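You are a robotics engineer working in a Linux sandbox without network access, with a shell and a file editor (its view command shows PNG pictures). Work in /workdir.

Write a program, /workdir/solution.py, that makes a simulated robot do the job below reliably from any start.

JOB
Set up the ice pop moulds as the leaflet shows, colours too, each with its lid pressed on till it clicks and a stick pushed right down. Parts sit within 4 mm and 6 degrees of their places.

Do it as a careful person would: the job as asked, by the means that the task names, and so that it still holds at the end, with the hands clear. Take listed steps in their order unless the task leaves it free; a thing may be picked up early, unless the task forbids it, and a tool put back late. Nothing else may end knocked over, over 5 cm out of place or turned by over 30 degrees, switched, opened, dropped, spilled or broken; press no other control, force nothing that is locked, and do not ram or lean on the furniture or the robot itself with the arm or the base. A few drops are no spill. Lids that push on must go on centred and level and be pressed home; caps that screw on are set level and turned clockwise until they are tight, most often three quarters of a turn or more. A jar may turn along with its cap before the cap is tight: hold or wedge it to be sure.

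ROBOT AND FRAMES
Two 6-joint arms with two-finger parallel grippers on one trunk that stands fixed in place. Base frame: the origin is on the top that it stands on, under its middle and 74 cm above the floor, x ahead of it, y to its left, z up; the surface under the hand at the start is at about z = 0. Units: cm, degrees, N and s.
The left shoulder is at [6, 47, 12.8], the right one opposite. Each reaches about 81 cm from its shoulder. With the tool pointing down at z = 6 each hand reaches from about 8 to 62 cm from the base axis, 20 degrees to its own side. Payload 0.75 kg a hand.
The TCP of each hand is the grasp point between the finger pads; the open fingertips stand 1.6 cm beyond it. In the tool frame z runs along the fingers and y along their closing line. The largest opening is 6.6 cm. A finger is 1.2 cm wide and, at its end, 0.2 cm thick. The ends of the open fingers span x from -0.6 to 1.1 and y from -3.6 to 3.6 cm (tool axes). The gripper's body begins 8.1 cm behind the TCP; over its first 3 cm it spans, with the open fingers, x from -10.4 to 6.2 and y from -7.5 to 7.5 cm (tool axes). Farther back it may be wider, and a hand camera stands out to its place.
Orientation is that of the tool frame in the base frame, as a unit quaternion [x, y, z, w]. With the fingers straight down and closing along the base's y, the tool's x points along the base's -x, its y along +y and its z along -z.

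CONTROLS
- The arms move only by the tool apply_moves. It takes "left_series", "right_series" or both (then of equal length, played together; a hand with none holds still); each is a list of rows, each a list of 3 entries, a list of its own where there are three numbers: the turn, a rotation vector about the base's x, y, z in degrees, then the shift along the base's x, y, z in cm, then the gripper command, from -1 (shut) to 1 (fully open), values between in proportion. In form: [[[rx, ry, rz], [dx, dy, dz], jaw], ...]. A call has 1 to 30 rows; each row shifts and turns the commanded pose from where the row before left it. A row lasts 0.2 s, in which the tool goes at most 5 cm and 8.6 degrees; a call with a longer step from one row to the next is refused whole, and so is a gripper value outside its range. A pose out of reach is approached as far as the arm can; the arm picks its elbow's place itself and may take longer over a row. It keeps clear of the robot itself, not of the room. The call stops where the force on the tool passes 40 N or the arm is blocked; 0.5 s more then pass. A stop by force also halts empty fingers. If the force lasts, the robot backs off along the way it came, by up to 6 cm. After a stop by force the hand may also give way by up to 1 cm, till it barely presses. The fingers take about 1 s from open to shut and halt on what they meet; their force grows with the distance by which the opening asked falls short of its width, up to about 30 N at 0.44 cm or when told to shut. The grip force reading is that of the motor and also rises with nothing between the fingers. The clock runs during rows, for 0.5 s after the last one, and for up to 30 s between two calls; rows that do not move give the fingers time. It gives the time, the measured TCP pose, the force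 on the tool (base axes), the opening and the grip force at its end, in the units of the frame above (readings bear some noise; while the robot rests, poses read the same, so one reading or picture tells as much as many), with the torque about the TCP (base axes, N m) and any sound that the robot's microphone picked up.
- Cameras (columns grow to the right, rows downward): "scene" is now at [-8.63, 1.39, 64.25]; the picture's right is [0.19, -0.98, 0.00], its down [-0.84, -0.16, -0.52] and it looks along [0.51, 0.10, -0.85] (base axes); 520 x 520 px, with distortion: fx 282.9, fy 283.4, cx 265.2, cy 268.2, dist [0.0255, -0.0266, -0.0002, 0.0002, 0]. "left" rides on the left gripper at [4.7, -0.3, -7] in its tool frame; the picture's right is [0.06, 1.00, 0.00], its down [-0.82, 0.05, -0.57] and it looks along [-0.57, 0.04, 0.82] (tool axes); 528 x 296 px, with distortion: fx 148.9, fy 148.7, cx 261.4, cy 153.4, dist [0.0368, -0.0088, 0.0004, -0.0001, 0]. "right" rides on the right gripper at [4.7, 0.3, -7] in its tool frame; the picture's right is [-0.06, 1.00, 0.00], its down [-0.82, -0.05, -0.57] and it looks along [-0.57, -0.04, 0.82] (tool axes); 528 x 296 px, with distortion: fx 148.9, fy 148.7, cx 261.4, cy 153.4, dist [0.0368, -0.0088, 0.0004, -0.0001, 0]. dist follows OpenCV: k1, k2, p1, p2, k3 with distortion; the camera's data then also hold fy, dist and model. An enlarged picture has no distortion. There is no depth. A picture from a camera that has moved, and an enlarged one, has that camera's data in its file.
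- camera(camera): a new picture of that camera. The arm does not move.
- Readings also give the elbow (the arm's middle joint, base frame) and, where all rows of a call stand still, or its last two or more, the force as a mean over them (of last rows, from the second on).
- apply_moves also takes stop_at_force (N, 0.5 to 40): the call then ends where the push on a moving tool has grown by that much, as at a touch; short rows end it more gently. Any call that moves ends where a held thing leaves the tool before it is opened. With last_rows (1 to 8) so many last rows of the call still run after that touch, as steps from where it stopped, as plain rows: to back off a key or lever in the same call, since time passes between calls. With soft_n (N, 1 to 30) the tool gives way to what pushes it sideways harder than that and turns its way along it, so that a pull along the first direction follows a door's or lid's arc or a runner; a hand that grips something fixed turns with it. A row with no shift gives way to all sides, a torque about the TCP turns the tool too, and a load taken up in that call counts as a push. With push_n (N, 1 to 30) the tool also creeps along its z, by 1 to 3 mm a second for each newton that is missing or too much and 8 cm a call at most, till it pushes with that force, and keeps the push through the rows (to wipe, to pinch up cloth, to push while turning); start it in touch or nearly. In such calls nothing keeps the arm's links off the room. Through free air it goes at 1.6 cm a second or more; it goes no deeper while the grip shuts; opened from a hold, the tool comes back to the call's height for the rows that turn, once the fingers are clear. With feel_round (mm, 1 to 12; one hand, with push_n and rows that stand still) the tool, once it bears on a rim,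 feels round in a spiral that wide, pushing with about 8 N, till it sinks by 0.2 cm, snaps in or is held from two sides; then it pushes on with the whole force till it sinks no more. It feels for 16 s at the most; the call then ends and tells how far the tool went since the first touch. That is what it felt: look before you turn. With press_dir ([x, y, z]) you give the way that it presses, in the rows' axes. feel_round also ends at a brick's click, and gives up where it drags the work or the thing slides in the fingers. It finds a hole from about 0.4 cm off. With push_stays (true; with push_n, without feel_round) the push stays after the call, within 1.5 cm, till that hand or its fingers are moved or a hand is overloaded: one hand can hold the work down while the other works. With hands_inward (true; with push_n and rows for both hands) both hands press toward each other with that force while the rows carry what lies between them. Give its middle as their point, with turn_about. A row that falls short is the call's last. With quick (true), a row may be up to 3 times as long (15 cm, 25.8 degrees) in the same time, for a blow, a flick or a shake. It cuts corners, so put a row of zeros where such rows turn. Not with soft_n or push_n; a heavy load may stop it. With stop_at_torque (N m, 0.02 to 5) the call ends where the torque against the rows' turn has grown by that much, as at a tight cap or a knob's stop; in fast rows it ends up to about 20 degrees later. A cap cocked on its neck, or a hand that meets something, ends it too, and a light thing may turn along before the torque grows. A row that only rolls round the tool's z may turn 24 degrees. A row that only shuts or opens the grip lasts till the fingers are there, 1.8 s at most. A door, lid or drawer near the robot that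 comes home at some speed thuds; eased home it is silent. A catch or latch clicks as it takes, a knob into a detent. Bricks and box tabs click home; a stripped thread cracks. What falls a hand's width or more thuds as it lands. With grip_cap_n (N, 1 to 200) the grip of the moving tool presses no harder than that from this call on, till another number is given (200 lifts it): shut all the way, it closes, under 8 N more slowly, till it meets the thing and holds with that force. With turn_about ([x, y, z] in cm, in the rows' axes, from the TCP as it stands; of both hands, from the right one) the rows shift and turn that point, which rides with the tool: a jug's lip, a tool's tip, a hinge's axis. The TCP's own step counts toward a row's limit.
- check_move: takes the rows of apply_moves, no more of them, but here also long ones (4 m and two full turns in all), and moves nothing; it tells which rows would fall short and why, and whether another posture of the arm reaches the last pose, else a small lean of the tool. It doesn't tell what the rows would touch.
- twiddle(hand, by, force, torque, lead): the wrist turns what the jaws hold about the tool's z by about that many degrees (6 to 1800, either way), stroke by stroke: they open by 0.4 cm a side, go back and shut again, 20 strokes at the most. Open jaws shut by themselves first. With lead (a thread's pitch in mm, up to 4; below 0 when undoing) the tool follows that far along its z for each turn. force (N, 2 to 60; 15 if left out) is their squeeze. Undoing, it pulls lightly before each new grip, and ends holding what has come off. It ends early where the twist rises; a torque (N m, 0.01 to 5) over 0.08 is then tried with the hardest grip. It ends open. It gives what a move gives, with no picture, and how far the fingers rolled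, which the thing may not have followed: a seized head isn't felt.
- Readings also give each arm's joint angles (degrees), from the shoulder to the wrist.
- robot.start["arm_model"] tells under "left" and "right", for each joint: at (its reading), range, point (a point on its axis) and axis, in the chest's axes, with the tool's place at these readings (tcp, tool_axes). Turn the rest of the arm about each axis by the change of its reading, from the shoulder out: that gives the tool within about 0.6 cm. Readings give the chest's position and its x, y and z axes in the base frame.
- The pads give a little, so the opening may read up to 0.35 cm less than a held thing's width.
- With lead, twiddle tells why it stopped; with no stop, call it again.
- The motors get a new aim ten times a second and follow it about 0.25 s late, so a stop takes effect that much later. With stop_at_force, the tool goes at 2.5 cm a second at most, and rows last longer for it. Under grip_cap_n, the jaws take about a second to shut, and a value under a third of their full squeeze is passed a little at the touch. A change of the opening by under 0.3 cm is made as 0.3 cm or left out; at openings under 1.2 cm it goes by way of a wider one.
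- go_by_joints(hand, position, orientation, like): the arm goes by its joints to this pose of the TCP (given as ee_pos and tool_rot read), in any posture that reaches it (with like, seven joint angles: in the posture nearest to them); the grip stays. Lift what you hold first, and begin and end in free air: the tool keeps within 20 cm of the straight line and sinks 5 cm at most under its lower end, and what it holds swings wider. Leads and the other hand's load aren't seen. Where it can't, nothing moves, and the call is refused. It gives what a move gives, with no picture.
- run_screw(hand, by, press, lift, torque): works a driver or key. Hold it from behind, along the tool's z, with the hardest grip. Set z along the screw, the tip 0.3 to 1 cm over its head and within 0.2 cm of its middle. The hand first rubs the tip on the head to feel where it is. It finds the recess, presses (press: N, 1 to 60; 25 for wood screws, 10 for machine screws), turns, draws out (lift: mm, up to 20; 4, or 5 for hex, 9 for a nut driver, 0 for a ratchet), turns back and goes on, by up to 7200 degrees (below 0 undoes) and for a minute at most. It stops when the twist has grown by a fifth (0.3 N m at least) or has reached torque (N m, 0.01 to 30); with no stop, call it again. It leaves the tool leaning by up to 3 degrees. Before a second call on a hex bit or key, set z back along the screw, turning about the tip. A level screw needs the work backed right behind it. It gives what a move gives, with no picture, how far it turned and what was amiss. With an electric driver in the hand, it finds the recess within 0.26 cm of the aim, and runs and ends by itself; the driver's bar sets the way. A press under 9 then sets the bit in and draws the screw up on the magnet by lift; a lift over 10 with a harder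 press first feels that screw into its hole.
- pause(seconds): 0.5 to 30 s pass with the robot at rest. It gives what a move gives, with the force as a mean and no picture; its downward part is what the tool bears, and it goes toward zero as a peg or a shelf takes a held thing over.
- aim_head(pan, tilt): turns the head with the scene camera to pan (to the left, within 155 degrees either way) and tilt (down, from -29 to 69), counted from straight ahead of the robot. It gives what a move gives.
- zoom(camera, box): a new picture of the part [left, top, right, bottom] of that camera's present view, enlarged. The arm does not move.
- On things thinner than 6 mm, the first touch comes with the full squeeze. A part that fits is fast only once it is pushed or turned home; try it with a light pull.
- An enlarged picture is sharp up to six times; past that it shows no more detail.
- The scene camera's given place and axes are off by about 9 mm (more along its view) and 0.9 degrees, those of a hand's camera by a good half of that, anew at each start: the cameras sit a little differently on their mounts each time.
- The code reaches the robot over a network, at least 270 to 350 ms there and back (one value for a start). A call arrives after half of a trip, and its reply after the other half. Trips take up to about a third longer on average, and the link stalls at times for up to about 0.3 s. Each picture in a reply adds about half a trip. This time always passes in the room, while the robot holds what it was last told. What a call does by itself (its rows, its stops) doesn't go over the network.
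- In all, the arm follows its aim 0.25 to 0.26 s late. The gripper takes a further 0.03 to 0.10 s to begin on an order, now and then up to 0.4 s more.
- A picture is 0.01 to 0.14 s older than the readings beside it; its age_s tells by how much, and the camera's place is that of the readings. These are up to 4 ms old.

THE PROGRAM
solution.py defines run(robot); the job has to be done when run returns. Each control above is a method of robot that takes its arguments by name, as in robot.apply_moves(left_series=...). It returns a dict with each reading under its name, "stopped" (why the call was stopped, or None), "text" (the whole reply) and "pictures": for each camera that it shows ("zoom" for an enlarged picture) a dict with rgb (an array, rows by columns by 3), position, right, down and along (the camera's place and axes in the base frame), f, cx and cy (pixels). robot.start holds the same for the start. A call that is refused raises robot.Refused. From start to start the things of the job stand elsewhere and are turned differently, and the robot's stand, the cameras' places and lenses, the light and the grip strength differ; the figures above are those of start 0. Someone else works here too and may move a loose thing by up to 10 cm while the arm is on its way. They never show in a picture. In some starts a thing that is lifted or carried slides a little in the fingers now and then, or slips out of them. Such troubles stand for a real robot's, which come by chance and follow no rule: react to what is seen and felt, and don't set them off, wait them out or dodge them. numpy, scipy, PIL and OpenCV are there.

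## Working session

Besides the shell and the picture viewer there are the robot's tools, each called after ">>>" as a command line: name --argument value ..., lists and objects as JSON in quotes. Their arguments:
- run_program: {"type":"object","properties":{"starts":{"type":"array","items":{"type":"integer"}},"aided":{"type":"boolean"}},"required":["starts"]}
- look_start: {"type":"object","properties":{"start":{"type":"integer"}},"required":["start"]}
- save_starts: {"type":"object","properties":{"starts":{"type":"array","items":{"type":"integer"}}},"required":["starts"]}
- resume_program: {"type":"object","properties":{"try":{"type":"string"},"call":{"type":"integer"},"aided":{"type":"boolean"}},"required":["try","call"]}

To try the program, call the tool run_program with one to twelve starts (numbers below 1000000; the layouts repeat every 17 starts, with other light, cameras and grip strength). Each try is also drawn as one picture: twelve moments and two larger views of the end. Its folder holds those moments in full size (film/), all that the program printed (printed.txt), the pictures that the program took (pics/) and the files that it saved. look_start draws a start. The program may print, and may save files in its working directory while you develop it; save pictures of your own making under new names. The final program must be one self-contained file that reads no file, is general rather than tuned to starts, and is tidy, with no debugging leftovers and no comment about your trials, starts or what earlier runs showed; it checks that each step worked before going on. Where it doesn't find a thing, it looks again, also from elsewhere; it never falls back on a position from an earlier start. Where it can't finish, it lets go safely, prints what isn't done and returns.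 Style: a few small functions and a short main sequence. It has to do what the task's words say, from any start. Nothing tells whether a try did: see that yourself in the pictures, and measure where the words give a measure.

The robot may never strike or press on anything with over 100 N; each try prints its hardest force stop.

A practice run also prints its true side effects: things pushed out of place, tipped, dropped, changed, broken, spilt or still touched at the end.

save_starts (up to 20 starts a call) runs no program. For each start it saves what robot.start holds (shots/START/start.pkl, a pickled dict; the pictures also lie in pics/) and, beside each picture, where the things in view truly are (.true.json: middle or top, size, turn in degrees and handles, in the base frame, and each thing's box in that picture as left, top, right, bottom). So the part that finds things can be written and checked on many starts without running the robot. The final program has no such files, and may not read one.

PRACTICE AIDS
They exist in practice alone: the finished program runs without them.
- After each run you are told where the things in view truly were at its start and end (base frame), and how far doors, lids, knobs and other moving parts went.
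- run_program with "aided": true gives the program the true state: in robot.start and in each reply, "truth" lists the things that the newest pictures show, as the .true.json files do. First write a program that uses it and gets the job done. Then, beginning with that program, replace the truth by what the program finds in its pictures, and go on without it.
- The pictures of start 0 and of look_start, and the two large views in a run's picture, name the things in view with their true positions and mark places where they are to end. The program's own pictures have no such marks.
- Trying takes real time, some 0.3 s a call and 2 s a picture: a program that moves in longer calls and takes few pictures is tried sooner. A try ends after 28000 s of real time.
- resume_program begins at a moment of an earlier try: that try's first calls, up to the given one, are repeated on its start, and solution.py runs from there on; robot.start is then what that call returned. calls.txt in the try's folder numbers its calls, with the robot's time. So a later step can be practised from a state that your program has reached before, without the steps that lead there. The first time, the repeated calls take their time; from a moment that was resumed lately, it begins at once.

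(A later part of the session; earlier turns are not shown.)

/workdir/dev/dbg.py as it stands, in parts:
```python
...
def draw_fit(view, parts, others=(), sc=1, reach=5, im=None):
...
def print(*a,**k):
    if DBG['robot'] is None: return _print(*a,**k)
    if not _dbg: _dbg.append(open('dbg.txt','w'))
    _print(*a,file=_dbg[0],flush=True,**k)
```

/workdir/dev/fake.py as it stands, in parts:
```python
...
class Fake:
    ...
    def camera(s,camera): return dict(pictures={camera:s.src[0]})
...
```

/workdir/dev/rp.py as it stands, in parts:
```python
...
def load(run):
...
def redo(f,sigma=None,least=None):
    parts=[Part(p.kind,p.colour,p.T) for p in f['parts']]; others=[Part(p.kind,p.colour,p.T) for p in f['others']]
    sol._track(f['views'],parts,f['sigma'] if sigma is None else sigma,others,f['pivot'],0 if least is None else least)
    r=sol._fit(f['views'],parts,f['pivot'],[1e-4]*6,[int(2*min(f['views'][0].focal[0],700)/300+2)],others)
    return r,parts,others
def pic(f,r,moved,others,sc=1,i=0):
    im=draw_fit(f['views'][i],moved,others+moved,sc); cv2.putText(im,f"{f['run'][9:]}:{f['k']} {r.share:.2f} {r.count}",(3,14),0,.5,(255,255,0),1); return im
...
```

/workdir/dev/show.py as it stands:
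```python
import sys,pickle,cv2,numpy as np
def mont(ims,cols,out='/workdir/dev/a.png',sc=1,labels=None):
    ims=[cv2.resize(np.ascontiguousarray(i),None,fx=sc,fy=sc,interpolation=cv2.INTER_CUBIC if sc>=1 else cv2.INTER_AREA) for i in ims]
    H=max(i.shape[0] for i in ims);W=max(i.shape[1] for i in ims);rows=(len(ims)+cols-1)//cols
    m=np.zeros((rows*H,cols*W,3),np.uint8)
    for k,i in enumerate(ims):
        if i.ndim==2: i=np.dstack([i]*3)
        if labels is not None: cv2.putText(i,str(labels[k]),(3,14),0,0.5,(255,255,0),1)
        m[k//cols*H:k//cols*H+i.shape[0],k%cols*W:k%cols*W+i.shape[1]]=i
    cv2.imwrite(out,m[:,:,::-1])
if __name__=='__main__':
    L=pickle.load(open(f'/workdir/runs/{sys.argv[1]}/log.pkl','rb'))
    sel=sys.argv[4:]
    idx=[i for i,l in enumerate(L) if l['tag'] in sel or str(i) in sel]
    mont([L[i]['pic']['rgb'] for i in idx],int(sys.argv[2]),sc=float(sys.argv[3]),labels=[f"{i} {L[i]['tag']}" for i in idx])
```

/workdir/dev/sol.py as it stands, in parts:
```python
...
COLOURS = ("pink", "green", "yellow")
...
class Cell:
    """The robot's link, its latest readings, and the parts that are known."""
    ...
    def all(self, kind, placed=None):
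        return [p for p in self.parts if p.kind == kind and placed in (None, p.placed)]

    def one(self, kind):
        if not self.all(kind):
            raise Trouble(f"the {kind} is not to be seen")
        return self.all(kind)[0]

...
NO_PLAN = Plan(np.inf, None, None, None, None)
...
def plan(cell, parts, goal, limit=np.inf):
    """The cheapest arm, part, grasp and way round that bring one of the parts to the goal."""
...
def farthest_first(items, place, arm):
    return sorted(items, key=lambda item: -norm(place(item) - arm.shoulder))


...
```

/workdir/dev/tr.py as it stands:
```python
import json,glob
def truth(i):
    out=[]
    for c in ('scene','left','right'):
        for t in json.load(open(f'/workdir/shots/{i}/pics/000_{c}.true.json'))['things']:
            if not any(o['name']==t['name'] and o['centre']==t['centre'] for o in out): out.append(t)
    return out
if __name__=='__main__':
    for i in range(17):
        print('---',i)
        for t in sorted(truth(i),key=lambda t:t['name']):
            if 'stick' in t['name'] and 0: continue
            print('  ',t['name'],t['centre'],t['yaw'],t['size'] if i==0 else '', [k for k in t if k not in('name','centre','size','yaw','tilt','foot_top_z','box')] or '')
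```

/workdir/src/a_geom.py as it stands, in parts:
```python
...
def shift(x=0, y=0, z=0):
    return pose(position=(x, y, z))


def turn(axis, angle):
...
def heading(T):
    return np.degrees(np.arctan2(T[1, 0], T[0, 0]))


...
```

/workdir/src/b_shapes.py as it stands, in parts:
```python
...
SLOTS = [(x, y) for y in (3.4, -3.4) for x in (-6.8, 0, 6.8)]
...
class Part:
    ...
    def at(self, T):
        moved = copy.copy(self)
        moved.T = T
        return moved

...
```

```bash
cd /workdir; for s in 104 105 106 116 117; do echo == $s; sed -n '/^right /,$p' runs/017_start$s/dbg.txt | grep -v -e fingers -e '!!' | cut -c1-130; done
```

```text
== 104
right 9 [ 0.76 -0.13 -0.05 -1.57 -0.82  3.41  0.15 -0.14 -0.62 -0.07 -0.21 -0.11 -0.61 -0.95  0.03  0.11  0.18 -0.19] 0.3289359171
left 9 [-0.29  0.09  0.3   1.58 -1.23  0.66 -0.03  0.33 -1.32 -0.64 -0.18 -0.13 -0.33 -0.87  0.08  0.09 -0.12  0.2 ] 0.42719012627
MOUNT blue holder c 59 t 104.4
plan blue holder right direct 0.7824626010637725 relay inf 0.8 0.6400000000000001
   fit#3 c62 standx1 ok 0.64 n 126 tries 9 [ 0.11  0.22  0.02  0.   -0.01 -0.33]
   fit#4 c65 holderx1 ok 0.99 n 230 tries 1 [-0.02  0.07  0.18  0.02  0.04  0.02]
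   fit#5 c67 holderx1 ok 0.98 n 215 tries 1 [ 0.02 -0.02 -0.03  0.    0.05 -0.02]
   width 0.73 [-2.2 -2.3  2.4] [ 0.14 -0.19  0.18  0.44 -0.08  0.37]
   fit#6 c73 holderx1 ok 0.95 n 145 tries 1 [-0.02 -0.06 -0.01 -0.15  0.18 -0.17]
   fit#7 c75 holderx1 ok 0.94 n 145 tries 1 [ 0.02 -0.02 -0.01 -0.12 -0.32 -0.06]
   fit#8 c77 holderx1 ok 0.88 n 145 tries 1 [ 0.    0.02 -0.01  0.16  0.05 -0.01]
   over [ 0.12 -0.01  1.71 -0.33 -0.1  -0.04]
   down 0.30000000000000004 False [ 0.17  0.15  1.29  0.09 -0.34  0.02] [ 0.5 -0.4  1.7]
   fit#9 c84 holderx1 ok 0.85 n 140 tries 1 [-0.    0.    0.    0.4  -0.26 -0.  ]
   fit#10 c86 holderx1 ok 0.88 n 138 tries 1 [ 0.    0.01 -0.    0.05  0.07 -0.03]
   over [ 0.05 -0.08  2.36 -0.25 -0.76 -0.14]
   down 0.30000000000000004 False [ 0.23 -0.09  1.29  0.03 -1.   -0.11] [-0.4 -1.   0. ]
   fit#11 c93 holderx1 ok 0.86 n 140 tries 1 [-0.02 -0.   -0.    0.12  0.89 -0.01]
   fit#12 c95 holderx1 ok 0.87 n 145 tries 1 [ 0.    0.   -0.    0.01  0.01  0.01]
   over [-0.    0.07  2.1  -0.43 -0.53  0.13]
   down 0.30000000000000004 False [ 0.13  0.01  1.28 -0.05 -0.77 -0.15] [-0.5 -1.9  0.4]
TROUBLE the blue holder does not go into its place
cpu 7.2971179280000005
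== 105
right 9 [ 1.35 -0.08  0.07 -3.63  1.11  2.5  -0.01 -0.17 -0.02 -0.08 -0.35 -0.17 -0.96  0.95  0.01  0.02  0.13 -0.09] 0.3769223507
left 9 [ 0.68  0.04 -0.06 -0.75 -0.01  1.99  0.09  0.19 -0.66 -0.18  0.41  0.19 -1.24  0.7   0.04  0.02  0.05  0.4 ] 0.24534128557
MOUNT blue holder c 60 t 102.2
plan blue holder right direct 0.0 relay inf 0.8 0.0
   fit#3 c63 standx1 ok 0.75 n 171 tries 1 [ 0.02  0.12  0.01 -0.   -0.   -0.38]
   fit#4 c65 holderx1 ok 0.99 n 166 tries 1 [-0.04  0.09  0.06  0.03 -0.03  0.03]
   fit#5 c67 holderx1 ok 0.98 n 190 tries 1 [-0.   -0.   -0.01  0.02 -0.05 -0.04]
   width 0.72 [-0.1 -0.3  4. ] [ 0.04 -0.08  0.09  0.07  0.04 -0.05]
   fit#6 c75 holderx1 ok 0.98 n 114 tries 1 [ 0.06 -0.01  0.02 -0.06 -0.18  0.08]
   fit#7 c77 holderx1 ok 0.98 n 125 tries 1 [-0.    0.01  0.01  0.02 -0.03  0.  ]
   fit#8 c79 holderx1 ok 0.99 n 121 tries 1 [-0.   -0.01  0.   -0.04  0.03  0.02]
   over [-0.06 -0.07  2.07 -0.12 -0.41 -0.23]
   down 0.30000000000000004 False [-0.19  0.04  1.01  0.17  0.26  0.12] [-0.6 -1.8 -1.1]
   fit#9 c86 holderx1 ok 0.94 n 115 tries 1 [-0.    0.02 -0.   -0.08  0.21  0.08]
   fit#10 c88 holderx1 ok 0.93 n 113 tries 1 [ 0.    0.    0.    0.03  0.02 -0.03]
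   over [ 0.03 -0.07  1.91 -0.15 -0.43 -0.01]
   down 0.30000000000000004 False [ 0.16  0.05  1.05 -0.33 -0.87 -0.09] [-0.6 -0.6 -0.5]
   fit#11 c94 holderx1 ok 0.94 n 117 tries 1 [-0.01  0.    0.   -0.07  0.68 -0.  ]
   fit#12 c96 holderx1 ok 0.94 n 117 tries 1 [-0.   -0.    0.    0.03  0.06  0.  ]
   over [ 0.05 -0.1   2.05 -0.06 -0.34 -0.05]
   down 0.30000000000000004 False [-0.02  0.08  1.06 -0.18 -0.37 -0.12] [-1.1 -1.2  0.4]
TROUBLE the blue holder does not go into its place
cpu 6.9064989
== 106
right 9 [-0.87  0.3  -0.17 -0.43  1.91  3.99 -0.15 -0.02 -0.06  0.39 -0.11 -0.04  0.58  0.1  -0.02 -0.04 -0.05  0.1 ] 0.2297760903
left 9 [ 0.33  0.34  0.13 -0.82  1.31  3.15  0.29  0.05  0.33 -0.29  0.19  0.09  1.29 -0.02  0.14  0.07 -0.04 -0.71] 0.50374746021
MOUNT blue holder c 65 t 101.3
plan blue holder left direct 0.6277491930966603 relay inf 0.8 0.16000000000000003
   fit#3 c67 standx1 ok 0.71 n 218 tries 9 [-0.13  0.    0.04  0.    0.02 -0.16]
   fit#4 c69 holderx1 ok 1.00 n 215 tries 1 [-0.02  0.    0.07  0.05  0.02  0.  ]
   fit#5 c71 holderx1 ok 0.99 n 187 tries 1 [-0.01 -0.   -0.01  0.04 -0.    0.04]
   width 0.74 [ 4.8 -3.3  0.3] [ 0.11 -0.05  0.16  0.13  0.04 -0.26]
   fit#6 c79 holderx1 ok 0.89 n 109 tries 1 [-0.18  0.02  0.05 -0.05 -0.27  0.02]
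   fit#7 c82 holderx1 ok 0.90 n 111 tries 1 [ 0.    0.    0.02  0.09  0.07 -0.08]
   fit#8 c84 holderx1 ok 0.95 n 117 tries 1 [-0.01  0.    0.    0.01  0.01 -0.03]
   over [-0.07  0.05  1.56  0.21  0.4   0.16]
   down 0.30000000000000004 False [-0.04  0.06  1.3   0.24  0.39 -0.2 ] [ 0.3 -0.6  0.7]
   fit#9 c90 holderx1 ok 0.93 n 114 tries 1 [-0.    0.   -0.    0.36  0.2  -0.2 ]
   fit#10 c92 holderx1 ok 0.96 n 117 tries 1 [ 0.    0.01 -0.    0.02  0.04 -0.03]
   over [-0.03 -0.02  1.75  0.18  0.15  0.2 ]
   down 0.30000000000000004 False [-0.09  0.08  1.29  0.32  0.28 -0.2 ] [-0.1  0.5  0.5]
   fit#11 c99 holderx1 ok 0.88 n 115 tries 1 [-0.01  0.   -0.    0.19  0.22 -0.  ]
   fit#12 c101 holderx1 ok 0.94 n 117 tries 1 [ 0.    0.    0.   -0.01  0.03 -0.01]
   over [-0.08  0.02  1.46  0.12  0.01  0.19]
   down 0.30000000000000004 False [-0.14  0.02  1.27  0.15  0.37 -0.19] [ 0.7 -0.8  1.9]
TROUBLE the blue holder does not go into its place
cpu 7.517676099
== 116
right 9 [ 0.13 -0.19  0.33  0.82 -0.59 -1.77 -0.06 -0.08  0.73  0.46 -0.24 -0.17 -0.82 -0.61 -0.02  0.05  0.03 -0.42] 0.2530282229
left 9 [ 0.04  0.01 -0.22  1.47  0.28  0.67 -0.18 -0.1  -0.87 -0.33 -0.34 -0.2  -0.88 -0.49  0.04 -0.03  0.04  0.39] 0.25023937354
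MOUNT blue holder c 60 t 101.0
plan blue holder right direct 0.9866597086728918 relay inf 0.8 0.6400000000000001
   fit#3 c64 standx1 ok 0.91 n 175 tries 1 [ 0.22  0.2   0.06  0.   -0.03 -0.12]
   fit#4 c66 holderx1 ok 0.99 n 235 tries 1 [-0.03 -0.01  0.03  0.01 -0.04 -0.24]
   fit#5 c68 holderx1 ok 0.97 n 187 tries 1 [ 0.    0.   -0.01  0.01 -0.02 -0.  ]
   width 0.73 [-3.4 -3.9  1.2] [-0.11  0.09 -0.06 -0.16  0.14  0.18]
   fit#6 c74 holderx1 ok 0.94 n 113 tries 1 [ 0.01 -0.    0.06  0.22 -0.    0.04]
   fit#7 c76 holderx1 ok 0.91 n 124 tries 1 [ 0.01  0.01 -0.01  0.16 -0.15  0.21]
   fit#8 c78 holderx1 ok 0.88 n 121 tries 1 [ 0.    0.    0.   -0.02  0.01 -0.02]
   over [ 0.01  0.08  1.49 -0.05  0.1  -0.04]
   down 0.30000000000000004 False [ 0.11 -0.21  1.03 -0.18 -0.12 -0.14] [1.2 0.3 0.3]
   fit#9 c85 holderx1 ok 0.89 n 124 tries 1 [ 0.    0.   -0.    0.01 -0.19  0.01]
   fit#10 c87 holderx1 ok 0.88 n 124 tries 1 [-0.    0.    0.    0.02  0.03  0.02]
   over [-0.04  0.03  2.08 -0.36 -0.09  0.05]
   down 0.30000000000000004 False [-0.18 -0.06  0.75 -0.16 -0.09 -0.13] [-0.5 -2.4 -0.5]
   fit#11 c94 holderx1 ok 0.87 n 124 tries 1 [ 0.   -0.   -0.   -0.28 -0.08  0.11]
   fit#12 c96 holderx1 ok 0.88 n 122 tries 1 [-0.   -0.    0.   -0.01 -0.02 -0.  ]
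   over [ 0.02 -0.06  2.35 -0.59 -0.15  0.12]
   down 0.30000000000000004 False [ 0.15  0.04  1.03 -0.54 -0.5   0.05] [0.7 0.1 1.3]
TROUBLE the blue holder does not go into its place
cpu 6.959744483
== 117
right 9 [ 2.23  0.67  0.05 -6.05 -0.72  1.27 -0.01 -0.2   0.   -0.16 -0.14 -0.08 -1.12 -0.09 -0.12 -0.12 -0.16 -0.11] 0.4103352395
left 9 [-1.01 -0.14  0.3   4.24 -0.05 -1.48 -0.1  -0.08 -0.01  0.53  0.28  0.19 -0.93 -0.52  0.01  0.01 -0.11  0.78] 0.34416831538
MOUNT blue holder c 60 t 98.8
plan blue holder left direct 0.0 relay inf 0.8 0.0
   fit#3 c62 standx1 ok 0.86 n 190 tries 1 [-0.37 -0.01  0.05  0.    0.03 -0.08]
   fit#4 c64 holderx1 ok 0.99 n 170 tries 1 [ 0.01 -0.04  0.09  0.03  0.01 -0.07]
   fit#5 c66 holderx1 ok 0.98 n 189 tries 1 [ 0.01  0.01  0.01  0.04  0.   -0.01]
   width 0.72 [-0.3  0.2  1.8] [-0.09 -0.04  0.13  0.06 -0.11  0.18]
   fit#6 c72 holderx1 ok 0.99 n 104 tries 1 [ 0.05  0.01  0.06 -0.31 -0.48 -0.17]
   fit#7 c74 holderx1 ok 0.92 n 110 tries 1 [ 0.02  0.   -0.01 -0.02 -0.09 -0.11]
   fit#8 c76 holderx1 ok 0.91 n 105 tries 1 [ 0.02 -0.01 -0.   -0.04  0.   -0.02]
   over [ 0.08 -0.01  1.54 -0.08 -0.21 -0.05]
   down 0.30000000000000004 False [-0.08 -0.04  1.13 -0.09  0.01 -0.23] [1.1 0.  1.1]
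   fit#9 c82 holderx1 ok 0.89 n 104 tries 1 [-0.01  0.01  0.   -0.12 -0.03  0.13]
   fit#10 c84 holderx1 ok 0.90 n 103 tries 1 [ 0.01 -0.   -0.    0.03 -0.04  0.01]
   over [ 0.05 -0.03  1.74 -0.41 -0.01 -0.03]
   down 0.30000000000000004 False [ 0.03  0.    1.13 -0.16  0.08  0.01] [ 1.1 -1.1  0.9]
   fit#11 c90 holderx1 ok 0.92 n 108 tries 1 [ 0.   -0.    0.   -0.01 -0.2  -0.07]
   fit#12 c92 holderx1 ok 0.89 n 103 tries 1 [ 0.   -0.   -0.    0.01 -0.   -0.01]
   over [-0.09  0.06  1.75 -0.11 -0.48  0.25]
   down 0.30000000000000004 False [-0.12  0.04  1.13 -0.26  0.05 -0.01] [-0.3 -0.3 -0.9]
TROUBLE the blue holder does not go into its place
cpu 6.729399464
```

```bash
cd /workdir/dev; cat > s15.py <<'E'
from rp import *
for run in sys.argv[1:]:
    F=load(run); out=[]
    for k,f in F.items():
        if f['parts'][0].kind=='holder' and len(f['parts'])==1 and f['parts'][0].T[2,3]>6:
            r,parts,others=redo(f); st=[o for o in others if o.kind=='stand'][0]; tr=f['views'][0].truth
            a=[t for t in tr if 'stand' in t['name']]; b=[t for t in tr if 'holder' in t['name']]
            if a and b:
                est=parts[0].middle-st.middle; true=np.subtract(b[0]['centre'],a[0]['centre']); out.append(est-true+[0,0,.05])
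    if out: print(run,len(out),np.mean(out,0),np.std(out,0))
E
python3 s15.py $(cd ../runs; ls -d 017* 014*); grep -n "feel_round\|push_n" e6.py e4.py | head
```

```text
014_start12 2 [ 0.08 -0.18  0.2 ] [0.03 0.01 0.05]
014_start13 2 [-0.01 -0.2   0.14] [0.01 0.02 0.03]
014_start3 2 [-0.06 -0.12  0.08] [0.01 0.01 0.02]
014_start7 4 [ 0.03 -0.15  0.18] [0.04 0.03 0.03]
017_start102 4 [-0.01  0.07  0.1 ] [0.03 0.02 0.03]
017_start103 4 [0.13 0.26 0.24] [0.03 0.03 0.03]
017_start104 6 [ 0.07 -0.3   0.2 ] [0.03 0.03 0.02]
017_start105 6 [-0.07 -0.15  0.08] [0.03 0.02 0.02]
017_start106 6 [-0.23  0.05  0.26] [0.02 0.04 0.03]
017_start107 2 [0.   0.15 0.24] [0.   0.02 0.03]
017_start108 2 [0.19 0.16 0.17] [0.01 0.04 0.03]
017_start110 2 [0.17 0.12 0.31] [0.   0.03 0.03]
017_start111 2 [ 0.14 -0.03  0.15] [0.02 0.02 0.  ]
017_start112 2 [ 0.1  -0.16  0.19] [0.07 0.34 0.02]
017_start116 6 [ 0.2 -0.1  0.1] [0.02 0.03 0.02]
017_start117 6 [ 0.32 -0.05  0.18] [0.03 0.03 0.03]
e6.py:54:                arm.play_rows([[[0,0,0],[0,0,0],-1]]*6,push_n=n,press_dir=[0,0,-1]); arm.held.T=arm.tool()@arm.grip; status(arm,'push')
```

```bash
cd /workdir; for s in 107 108 110 111 112 102 103; do echo == $s; grep -v '!!' runs/017_start$s/dbg.txt | tail -n 9 | head -7 | cut -c1-130; done; cd dev; cat > lf.py <<'E'
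import sys,cv2,glob
from show import mont
ims=[]
for a in sys.argv[3:]:
    run,*idx=a.split(':'); run=glob.glob(f'/workdir/runs/{run.replace("_","_start")}')[0]; fs=sorted(glob.glob(run+'/f???.jpg'))
    for i in idx or ['-1']:
        im=cv2.imread(fs[int(i)] if int(i)<0 else f'{run}/f{int(i):03d}.jpg')[:,:,::-1].copy(); cv2.putText(im,a.split(':')[0],(3,290),0,.5,(255,255,0),1); ims.append(im)
mont(ims,int(sys.argv[1]),sc=float(sys.argv[2]))
E
python3 lf.py 3 1.1 017_107 017_108 017_110 017_111 017_112:-3:-1 017_102 017_103:-1 014_7:45
```

```text
== 107
   fit#30 c137 holderx3 ok 0.93 n 122 tries 1 [ 0.04  0.01 -0.01 -0.   -0.   -0.01]
   fit#31 c137 mouldx1 ok 0.66 n 95 tries 9 [ 0.02  0.01  0.04  0.01 -1.14  0.03]
   fit#32 c139 holderx3 ok 0.93 n 123 tries 1 [-0.01 -0.    0.01 -0.01 -0.   -0.03]
   fit#33 c139 mouldx1 ok 0.61 n 84 tries 9 [ 0.    0.   -0.   -0.01  0.03  0.07]
   over [-0.1   0.05  4.72  0.25  0.32 -0.29]
   down 3.8 True [ 0.11 -0.03  4.12 -0.08  0.16 -0.16] [-0.6 -0.8  4.5]
   down 2.3 False [ 0.57 -0.16  3.8   0.08 -0.97 -0.44] [-2.   2.7 -1.5]
== 108
plan yellow mould left direct 0.0 relay inf 2.6 0.0
   fit#41 c164 mouldx1 ok 0.99 n 183 tries 1 [ 0.07  0.18 -0.11  0.13 -0.06  0.  ]
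   fit#42 c166 mouldx1 ok 1.00 n 200 tries 1 [ 0.04  0.01 -0.01  0.08 -0.01  0.02]
   width 2.45 [ 1.4 -0.3  2.7] [ 0.1   0.08  0.18 -0.35  0.04  0.41]
   fit#43 c171 mouldx1 ok 0.89 n 186 tries 1 [-0.12  0.03 -0.03  0.79 -0.19 -0.35]
   fit#44 c174 holderx5 ok 0.90 n 183 tries 1 [-0.02  0.04 -0.05 -0.01  0.    0.07]
   fit#45 c174 mouldx1 FAILED 0.46 n 73 tries 9 [ 0. -0.  0.  0. -0. -0.]
== 110
   fit#50 c192 holderx5 ok 0.76 n 140 tries 1 [-0.02  0.02  0.    0.    0.01 -0.11]
   fit#51 c192 mouldx1 ok 0.58 n 92 tries 9 [-0.04  0.01  0.03  0.04  0.02 -0.14]
   over [ 0.09 -0.04  5.03  0.02 -0.27 -0.27]
   down 3.8 True [ 0.03  0.13  4.35  0.39 -0.31 -0.11] [0.6 0.2 1.1]
   down 2.3 False [ 0.85  0.11  3.69  1.4  -1.37 -0.51] [-0.7 -2.   1.5]
   fit#52 c199 holderx5 ok 0.51 n 116 tries 9 [-0.17 -0.01  0.01  0.   -0.    0.07]
   fit#53 c199 mouldx1 FAILED 0.37 n 69 tries 9 [-0. -0.  0.  0. -0.  0.]
== 111
   fit#42 c168 mouldx1 ok 1.00 n 193 tries 1 [ 0.03 -0.    0.01  0.01  0.02 -0.07]
   width 2.44 [ 1.2 -0.4  2.7] [-0.04  0.02  0.12  0.06  0.09  0.06]
   fit#43 c173 mouldx1 ok 0.94 n 219 tries 1 [-0.1  -0.    0.02  0.07  0.33  0.  ]
   fit#44 c176 holderx5 ok 0.81 n 200 tries 4 [ 0.04 -0.01 -0.03  0.29 -0.14  0.37]
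   fit#45 c176 mouldx1 ok 0.53 n 70 tries 9 [-0.01  0.   -0.01 -0.01  0.03 -0.09]
   fit#46 c178 holderx5 ok 0.83 n 210 tries 1 [ 0.02 -0.01 -0.01  0.01 -0.01  0.05]
   fit#47 c178 mouldx1 FAILED 0.38 n 39 tries 9 [ 0. -0.  0. -0. -0. -0.]
== 112
plan yellow mould left direct 0.0 relay inf 2.6 0.0
   fit#37 c156 mouldx1 ok 1.00 n 192 tries 1 [ 0.08  0.03 -0.1   0.01 -0.1  -0.11]
   fit#38 c158 mouldx1 ok 1.00 n 195 tries 1 [-0.01  0.   -0.01 -0.01 -0.03  0.07]
   width 2.44 [ 1.6 -0.6  2.8] [ 0.09 -0.02  0.25 -0.13  0.08 -0.04]
   fit#39 c163 mouldx1 ok 0.99 n 203 tries 1 [ 0.01  0.02  0.   -0.05 -0.21  0.11]
   fit#40 c166 holderx5 ok 0.71 n 154 tries 9 [ 0.02  0.01  0.05  0.02 -0.    0.06]
   fit#41 c166 mouldx1 FAILED 0.37 n 39 tries 9 [ 0. -0.  0. -0.  0. -0.]
== 102
   fit#78 c269 lidx1 ok 1.00 n 146 tries 1 [-0.06 -0.15  0.04  0.09  0.06  0.22]
   inspect True [-0.06 -0.15  0.04  0.09  0.06  0.22]
MOUNT white lid c 269 t 478.8
plan white lid left direct 0.5215346839614408 relay inf 1.3 0.36
   fit#79 c272 lidx1 ok 0.64 n 102 tries 9 [ 1.01 -0.09 -0.15 -0.62 -0.31  0.11]
   fit#80 c274 lidx1 ok 0.60 n 108 tries 9 [-0.47  0.05 -0.08 -0.39 -0.26 -0.43]
   width 2.36 [ 1.3 -3.4 -0.4] [ 0.11 -0.08  0.28  0.29  0.22  0.16]
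== 103
   fit#90 c299 holderx9 ok 0.80 n 302 tries 1 [-0.01  0.01 -0.04  0.02  0.03  0.  ]
   fit#91 c299 lidx1 ok 0.99 n 153 tries 1 [-0.05 -0.    0.04 -0.01  0.06 -0.12]
   inspect True [-0.05 -0.    0.04 -0.01  0.06 -0.12]
MOUNT white lid c 299 t 517.3
plan white lid right direct 0.6400000000000001 relay inf 1.3 0.6400000000000001
   fit#92 c303 lidx1 ok 1.00 n 162 tries 1 [-0.02 -0.03  0.   -0.   -0.03 -0.06]
   fit#93 c305 lidx1 FAILED 0.00 n 0 tries 9 [ 0.  0. -0.  0. -0.  0.]
```

View /workdir/dev/a.png

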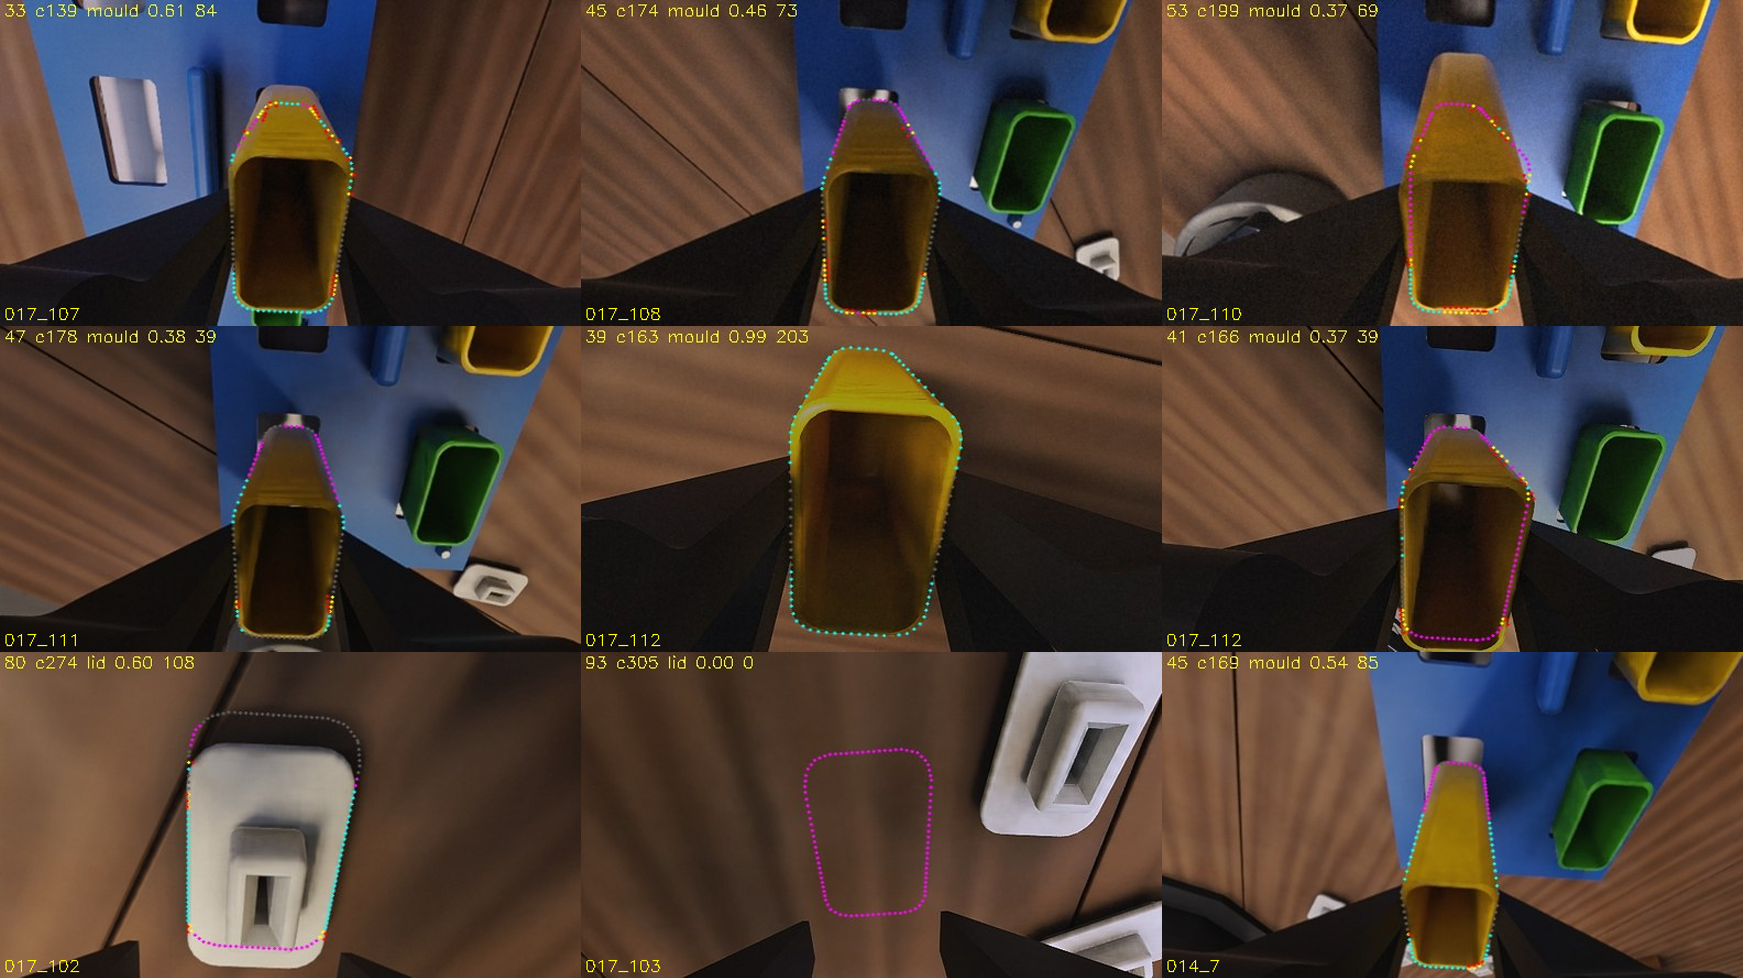

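```bash
cd /workdir/dev; cat > s16.py <<'E'
from rp import *
for run,ks in [('017_start112',(38,39,41)),('017_start111',(43,45,47)),('017_start108',(43,45)),('017_start102',(79,80)),('017_start103',(92,93))]:
    F=load(run)
    for k in ks:
        f=F[k]; p=f['parts'][0]; r,parts,_=redo(f); ts=[t for t in f['views'][0].truth if p.kind in t['name'].split()[-1]]
        t=min(ts,key=lambda t:norm(p.middle-t['centre'])); print(run,k,'pred',p.middle,round(heading(p.T)),'fit',parts[0].middle,round(r.share,2),'true',t['centre'],t['yaw'],t['tilt'],'cam',f['views'][0].T[:3,3],'f',f['views'][0].focal[0].round())
M=pickle.load(open('/workdir/runs/017_start112/moves.pkl','rb')) if os.path.exists('/workdir/runs/017_start112/moves.pkl') else []
for m in M[-4:]: print({k:v for k,v in m.items() if k!='truth'})
E
python3 s16.py; grep -n "_mount" dbg.py
```

```text
017_start112 38 pred [33.1  25.34  3.65] 6 fit [33.08 25.34  3.64] 0.99 true [33.0, 26.1, 3.6] -173.0 0 cam [29.52 24.53 16.66] f 357.0
017_start112 39 pred [32.86 25.48  7.48] 6 fit [32.86 25.5   7.48] 0.99 true [32.8, 26.3, 7.4] -173.0 0 cam [29.19 24.49 17.63] f 404.0
017_start112 41 pred [13.13  4.58 11.38] -137 fit [12.67  4.09 11.83] 0.31 true [13.6, 5.0, 11.8] 44.0 1 cam [15.61  7.59 21.49] f 298.0
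017_start111 43 pred [13.82 27.91  7.66] 80 fit [13.84 27.99  7.64] 0.93 true [15.3, 27.8, 7.6] -100.0 0 cam [12.9  22.33 18.46] f 438.0
017_start111 45 pred [13.98  9.24 11.18] -151 fit [13.98  9.23 11.2 ] 0.53 true [15.5, 9.2, 11.1] 29.0 0 cam [18.97 12.1  21.99] f 320.0
017_start111 47 pred [13.93  9.38 10.36] -151 fit [13.93  9.38 10.36] 0.38 true [15.4, 9.4, 10.3] 30.0 0 cam [18.91 12.27 21.16] f 325.0
017_start108 43 pred [22.83 43.06  7.68] 96 fit [22.83 43.19  7.71] 0.89 true [23.7, 42.1, 7.7] 97.0 1 cam [23.77 38.33 17.72] f 406.0
017_start108 45 pred [22.43 16.98 11.  ] -131 fit [22.42 16.96 10.99] 0.45 true [23.3, 16.0, 10.9] -130.0 0 cam [25.27 21.02 21.02] f 301.0
017_start102 79 pred [ 27.8  -11.75   1.4 ] 115 fit [ 27.45 -10.81   1.25] 0.63 true [12.7, -17.8, 1.1] -112.0 0 cam [24.56 -3.81 22.5 ] f 761.0
017_start102 80 pred [ 27.45 -10.81   1.25] 115 fit [ 27.6  -11.27   1.16] 0.59 true [12.7, -17.8, 1.1] -112.0 0 cam [23.71 -5.27 12.1 ] f 595.0
017_start103 92 pred [ 36.83 -38.73   1.4 ] 88 fit [ 36.86 -38.75   1.4 ] 1.0 true [33.5, 15.3, 8.5] 78.0 0 cam [ 36.25 -46.19  12.99] f 422.0
017_start103 93 pred [ 36.86 -38.75   1.4 ] 88 fit [ 36.86 -38.75   1.4 ] 0.0 true [33.5, 15.3, 8.5] 78.0 0 cam [ 36.39 -46.04  10.78] f 397.0
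{'n': 161, 'arm': 'left', 'opt': {'grip_cap_n': 12}, 'rows': 3, 'sum': array([0, 0, 0]), 'stopped': None, 'heard': None, 'ee_pos': [33.26, 26.03, 6.79], 'force': [1.6, -0.6, 2.8], 'grip_width': 2.44, 'joint angles': [38.6, 4.9, 0.0, 116.0, -2.1, 58.6, 44.3]}
{'n': 162, 'arm': 'left', 'opt': {}, 'rows': 6, 'sum': array([ 0.2 , -0.11,  4.71]), 'stopped': None, 'heard': None, 'ee_pos': [33.07, 26.2, 10.55], 'force': [0.3, -0.1, -1.1], 'grip_width': 2.44, 'joint angles': [38.6, 1.4, 0.0, 112.4, -2.1, 66.3, 44.3]}
{'n': 164, 'arm': 'left', 'opt': {}, 'rows': 30, 'sum': array([-14.32, -18.19,   7.02]), 'stopped': None, 'heard': None, 'ee_pos': [19.19, 8.0, 18.05], 'force': [-1.1, 3.1, -1.8], 'grip_width': 2.4, 'joint angles': [72.2, 10.5, 0.0, 85.6, -1.7, 83.9, -35.6]}
{'n': 165, 'arm': 'left', 'opt': {}, 'rows': 9, 'sum': array([-5.89, -3.13, -4.05]), 'stopped': None, 'heard': None, 'ee_pos': [13.44, 4.55, 14.53], 'force': [-0.5, -0.5, 0.2], 'grip_width': 2.4, 'joint angles': [80.8, 14.9, 0.0, 86.1, -1.7, 78.4, -56.4]}
```

```bash
cd /workdir/dev; cat > s17.py <<'E'
from rp import *
ims=[]
for run in ['017_start104','017_start106','017_start117']:
    F=load(run)
    f=F[3]; r,parts,others=redo(f); ims.append(pic(f,r,parts,others,1.2))
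    f=F[7]; st=[o for o in f['others'] if o.kind=='stand']; ims.append(draw_fit(f['views'][0],st,f['others']+f['parts'],1.2))
    f=F[11]; ims.append(draw_fit(f['views'][0],[],[],1.2))
mont(ims,3)
E
python3 s17.py
```

```text
(no output)
```

View /workdir/dev/a.png

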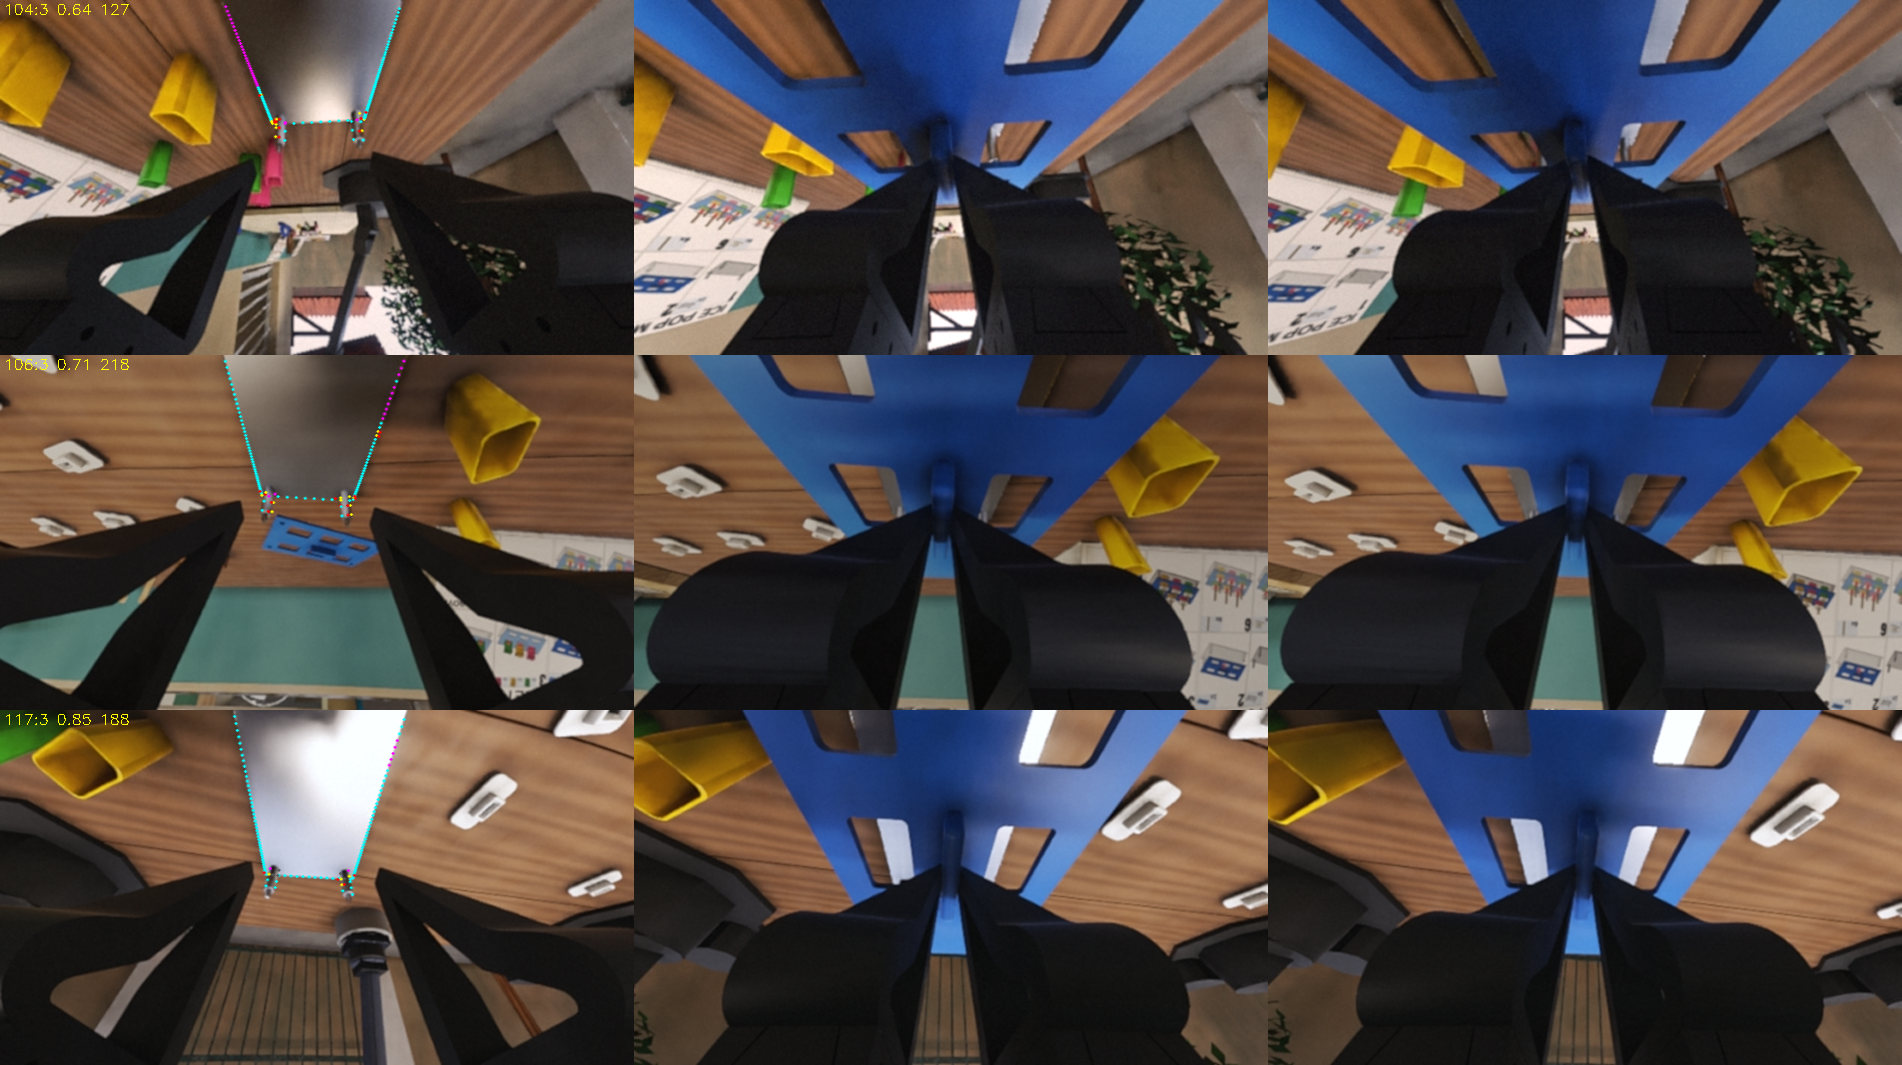

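```bash
cd /workdir/dev; cat > s18.py <<'E'
from rp import *
from tr import truth
class R: pass
def world(s):
    r=R(); r.start=pickle.load(open(f'/workdir/shots/{s}/start.pkl','rb')); cell=Cell(r); tr=truth(s)
    def T(t,z=0): return shift(*t['centre'][:2],z)@turn('z',t['yaw'])
    for t in tr:
        n=t['name']
        for key,kind,col,z in [('stand','stand','steel',0),('holder','holder','blue',0),('block','rack','brown',0),('pop stick','stick','wood',.6),('lid','lid','white',0)]+[(c,'mould',c,0) for c in COLOURS]:
            if key in n and 'leaflet' not in n: cell.parts.append(Part(kind,col,T(t,z))); break
    return cell
if __name__=='__main__':
  for s in range(17):
    cell=world(s)
    if not cell.all('stand') or not cell.all('stick'): print(s,'missing'); continue
    S=cell.one('stand').T; h=plan(cell,cell.all('holder'),S@shift(z=5)) if cell.all('holder') else NO_PLAN
    cell.parts=[p for p in cell.parts if p.kind in('stand','rack','stick')]+[Part('holder','blue',S@shift(z=5))]
    lids=[Part('lid','white',S@shift(*c,7.4)) for c in SLOTS]; cell.parts+=lids+[Part('mould','pink',S@shift(*c,.8)) for c in SLOTS]; out=[]
    for lid in farthest_first(lids,lambda p:p.middle,cell.arms[1]):
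        p=plan(cell,cell.all('stick',False) or [st],lid.T@shift(z=-6.25))
        if p.arm: out.append(f"{p.arm.name[0]}{p.cost:.1f}/{np.degrees(np.arccos(-p.grasp.T[2,2])):.0f}{'e' if p.grasp.width>.5 else ''}"); st=p.part.at(p.part.T); p.part.T=p.goal; p.part.placed=True
        else: out.append('--'); cell.parts.append(Part('stick','wood',lid.T@shift(z=-6.25))); cell.parts[-1].placed=True
    print(s,'holder',round(h.cost,1),len(cell.all('stick')),*out)
E
python3 s18.py
```

```text
0 holder 0.0 6 r3.5/45 r2.5/35 r1.5/30 r1.0/20 r0.4/15 r0.1/5
1 holder 0.4 6 r3.4/45 r2.9/40 r1.4/30 r1.1/25 r0.4/15 r0.2/10
2 holder 0.7 6 r3.0/40 r2.6/40 r1.2/25 r1.0/25 r0.2/10 r0.2/10
3 holder 0.0 6 r1.6/30 r1.1/25 r0.4/15 r0.2/10 r0.0/0 r0.0/0
4 holder 0.8 6 r2.8/25e r2.4/20e r2.4/20e r0.9/15 r0.4/10 r0.2/5
5 holder 0.0 6 r3.3/40 r2.2/35 r1.4/30 r0.7/20 r0.4/15 r0.0/5
6 holder 0.2 7 l6.5/60 -- r5.6/55 r4.1/45 r2.9/40 r1.9/30
7 holder 0.0 6 r0.2/10 r0.0/0 r0.0/0 r0.0/0 r0.2/10 r0.5/15
8 holder 0.0 6 r1.4/30 r1.0/20 r0.4/15 r0.2/5 r0.5/10 r0.7/15
9 holder 0.0 6 r4.9/50 r2.6/35 r3.1/40 r2.6/25e r3.2/30e r2.9/30e
10 holder 0.0 6 l1.7/30 r1.4/30 r1.0/25 r0.4/15 r0.2/10 r0.0/0
11 holder 4.8 6 r2.0/30 r0.7/20 r0.6/20 r0.0/5 r0.0/5 r0.0/0
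12 holder 0.0 6 r0.7/20 r0.2/10 r0.0/5 r0.0/0 r0.0/0 r0.0/5
13 holder 0.0 6 r1.6/30 r1.1/25 r0.4/15 r0.2/10 r0.0/0 r0.0/0
14 holder 0.9 6 r2.7/35 r1.5/25 r0.6/15 r0.7/15 r0.0/5 r0.0/0
15 holder 0.0 6 l2.4/35 l3.6/45 r3.3/35e r3.1/35e r2.8/25e r1.6/20e
16 holder 0.0 6 r0.6/15 r0.2/10 r0.0/0 r0.0/0 r0.0/0 r0.0/0
```

```bash
cd /workdir; cat > solution.py <<'E'
import numpy as np
def run(robot):
    s=robot.start; a='right' if s['right_grip_width']<1 else 'left'
    def show(t,r): print(t,r['time'],r[a+'_ee_pos'],r[a+'_force'],r[a+'_grip_width'],r.get('stopped'),r.get('heard'))
    def go(rows,**k): return robot.apply_moves(**{a+'_series':rows},**k)
    show('start',s); still=[[0,0,0],[0,0,0],-1]
    if s[a+'_grip_width']<.3:
        show('ease',go([still]*9,push_n=1,press_dir=[0,0,-1]))
        for i in range(3): show('up',go([[[0,0,0],[0,0,.5],-1]]*4))
        r=robot.camera(camera=a)
    else:
        r=go([still]*3,push_n=6,press_dir=[0,0,-1],feel_round=6); show('feel',r)
        print([l for l in r['text'].split('\n') if not l.startswith(('left','right','chest'))],[k for k in r if not k.startswith(('left','right','chest'))])
        show('ease',go([still]*9,push_n=1,press_dir=[0,0,-1]))
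E
python3 - <<'E'
import pickle
for s in (104,117,106):
    M=pickle.load(open(f'/workdir/runs/017_start{s}/moves.pkl','rb')); print(s,[m['n'] for m in M if m['stopped']])
E
sed -n '394,401p' runs/014_start7/calls.txt
```

```text
104 [79, 88, 97]
117 [78, 86, 94]
106 [86, 94, 104]
394 673.5 s apply_moves
395 675.5 s apply_moves
396 677.2 s apply_moves
397 679.2 s apply_moves
398 681.2 s apply_moves
399 682.8 s apply_moves
400 684.6 s apply_moves
401 684.9 s zoom
```

>>> resume_program --try "014_start7" --call 398

```text
start 7: the program ran to its end; ended at 689 s after 5 calls; force stops 1, the hardest at 40 N; side effects: pm stick5 is still touched; picture: runs/018_start7/film.png
truly, at the start (base frame, cm): ice pop mould stand middle [22.9, -4.8, 3.1], turned -62.0 degrees; mould holder middle [53.6, -7.6, 1.2], turned 14.0 degrees; pink ice pop mould middle [26.6, 29.8, 3.6], turned 10.0 degrees; yellow ice pop mould middle [34.4, 14.2, 3.6], turned 86.0 degrees; green ice pop mould middle [24.0, 17.4, 3.6], turned -62.0 degrees; green ice pop mould middle [37.2, 24.8, 3.6], turned 169.0 degrees; pink ice pop mould middle [42.3, 31.5, 3.6], turned 123.0 degrees; yellow ice pop mould middle [42.6, 10.3, 3.6], turned -61.0 degrees; ice pop stick middle [58.2, -21.9, 6.3], turned -114.0 degrees; ice pop stick middle [57.0, -25.1, 6.3], turned -114.0 degrees; ice pop stick middle [55.7, -28.2, 6.3], turned -114.0 degrees; ice pop stick middle [54.1, -31.3, 6.3], turned -114.0 degrees; ice pop stick middle [52.9, -34.5, 6.3], turned -114.0 degrees; ice pop stick middle [51.6, -37.6, 6.3], turned -114.0 degrees; mould lid middle [27.4, -26.1, 1.1], turned -109.0 degrees; mould lid middle [19.7, -32.8, 1.1], turned -96.0 degrees
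truly, at the end (base frame, cm): ice pop mould stand middle [22.9, -4.8, 3.1], turned -62.0 degrees; mould holder middle [22.9, -4.7, 6.2], turned 118.0 degrees; pink ice pop mould middle [20.0, -6.2, 4.4], turned 118.0 degrees; yellow ice pop mould middle [25.9, -3.1, 4.4], turned -62.0 degrees; green ice pop mould middle [16.6, -0.3, 4.4], turned -61.0 degrees; green ice pop mould middle [29.3, -9.1, 4.4], turned 118.0 degrees; pink ice pop mould middle [22.6, 2.9, 4.4], turned -62.0 degrees; yellow ice pop mould middle [23.0, -12.4, 4.4], turned -62.0 degrees; ice pop stick middle [58.1, -21.9, 6.3], turned -115.0 degrees; ice pop stick middle [56.8, -25.1, 6.3], turned -115.0 degrees; ice pop stick middle [55.4, -28.2, 6.3], turned -115.0 degrees; ice pop stick middle [54.0, -31.3, 6.3], turned -115.0 degrees; ice pop stick middle [52.5, -34.4, 6.3], turned -115.0 degrees; ice pop stick middle [22.6, 2.9, 11.7], turned -61.0 degrees; mould lid middle [29.3, -9.1, 8.5], turned 119.0 degrees; mould lid middle [22.6, 2.9, 8.5], turned 119.0 degrees
start 681.2 [22.13, 3.8, 12.06] [0.9, -1.7, 12.3] 0.08 None None
ease 683.8 [22.01, 3.57, 12.02] [-1.0, -3.8, 3.6] 0.08 None None
up 685.4 [21.92, 3.43, 13.0] [-0.6, -3.3, -2.2] 0.08 None None
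up 687.0 [21.9, 3.49, 14.83] [-0.4, -2.0, -2.8] 0.08 None None
up 688.6 [21.93, 3.53, 16.85] [-0.4, -3.3, -1.6] 0.08 None None
```

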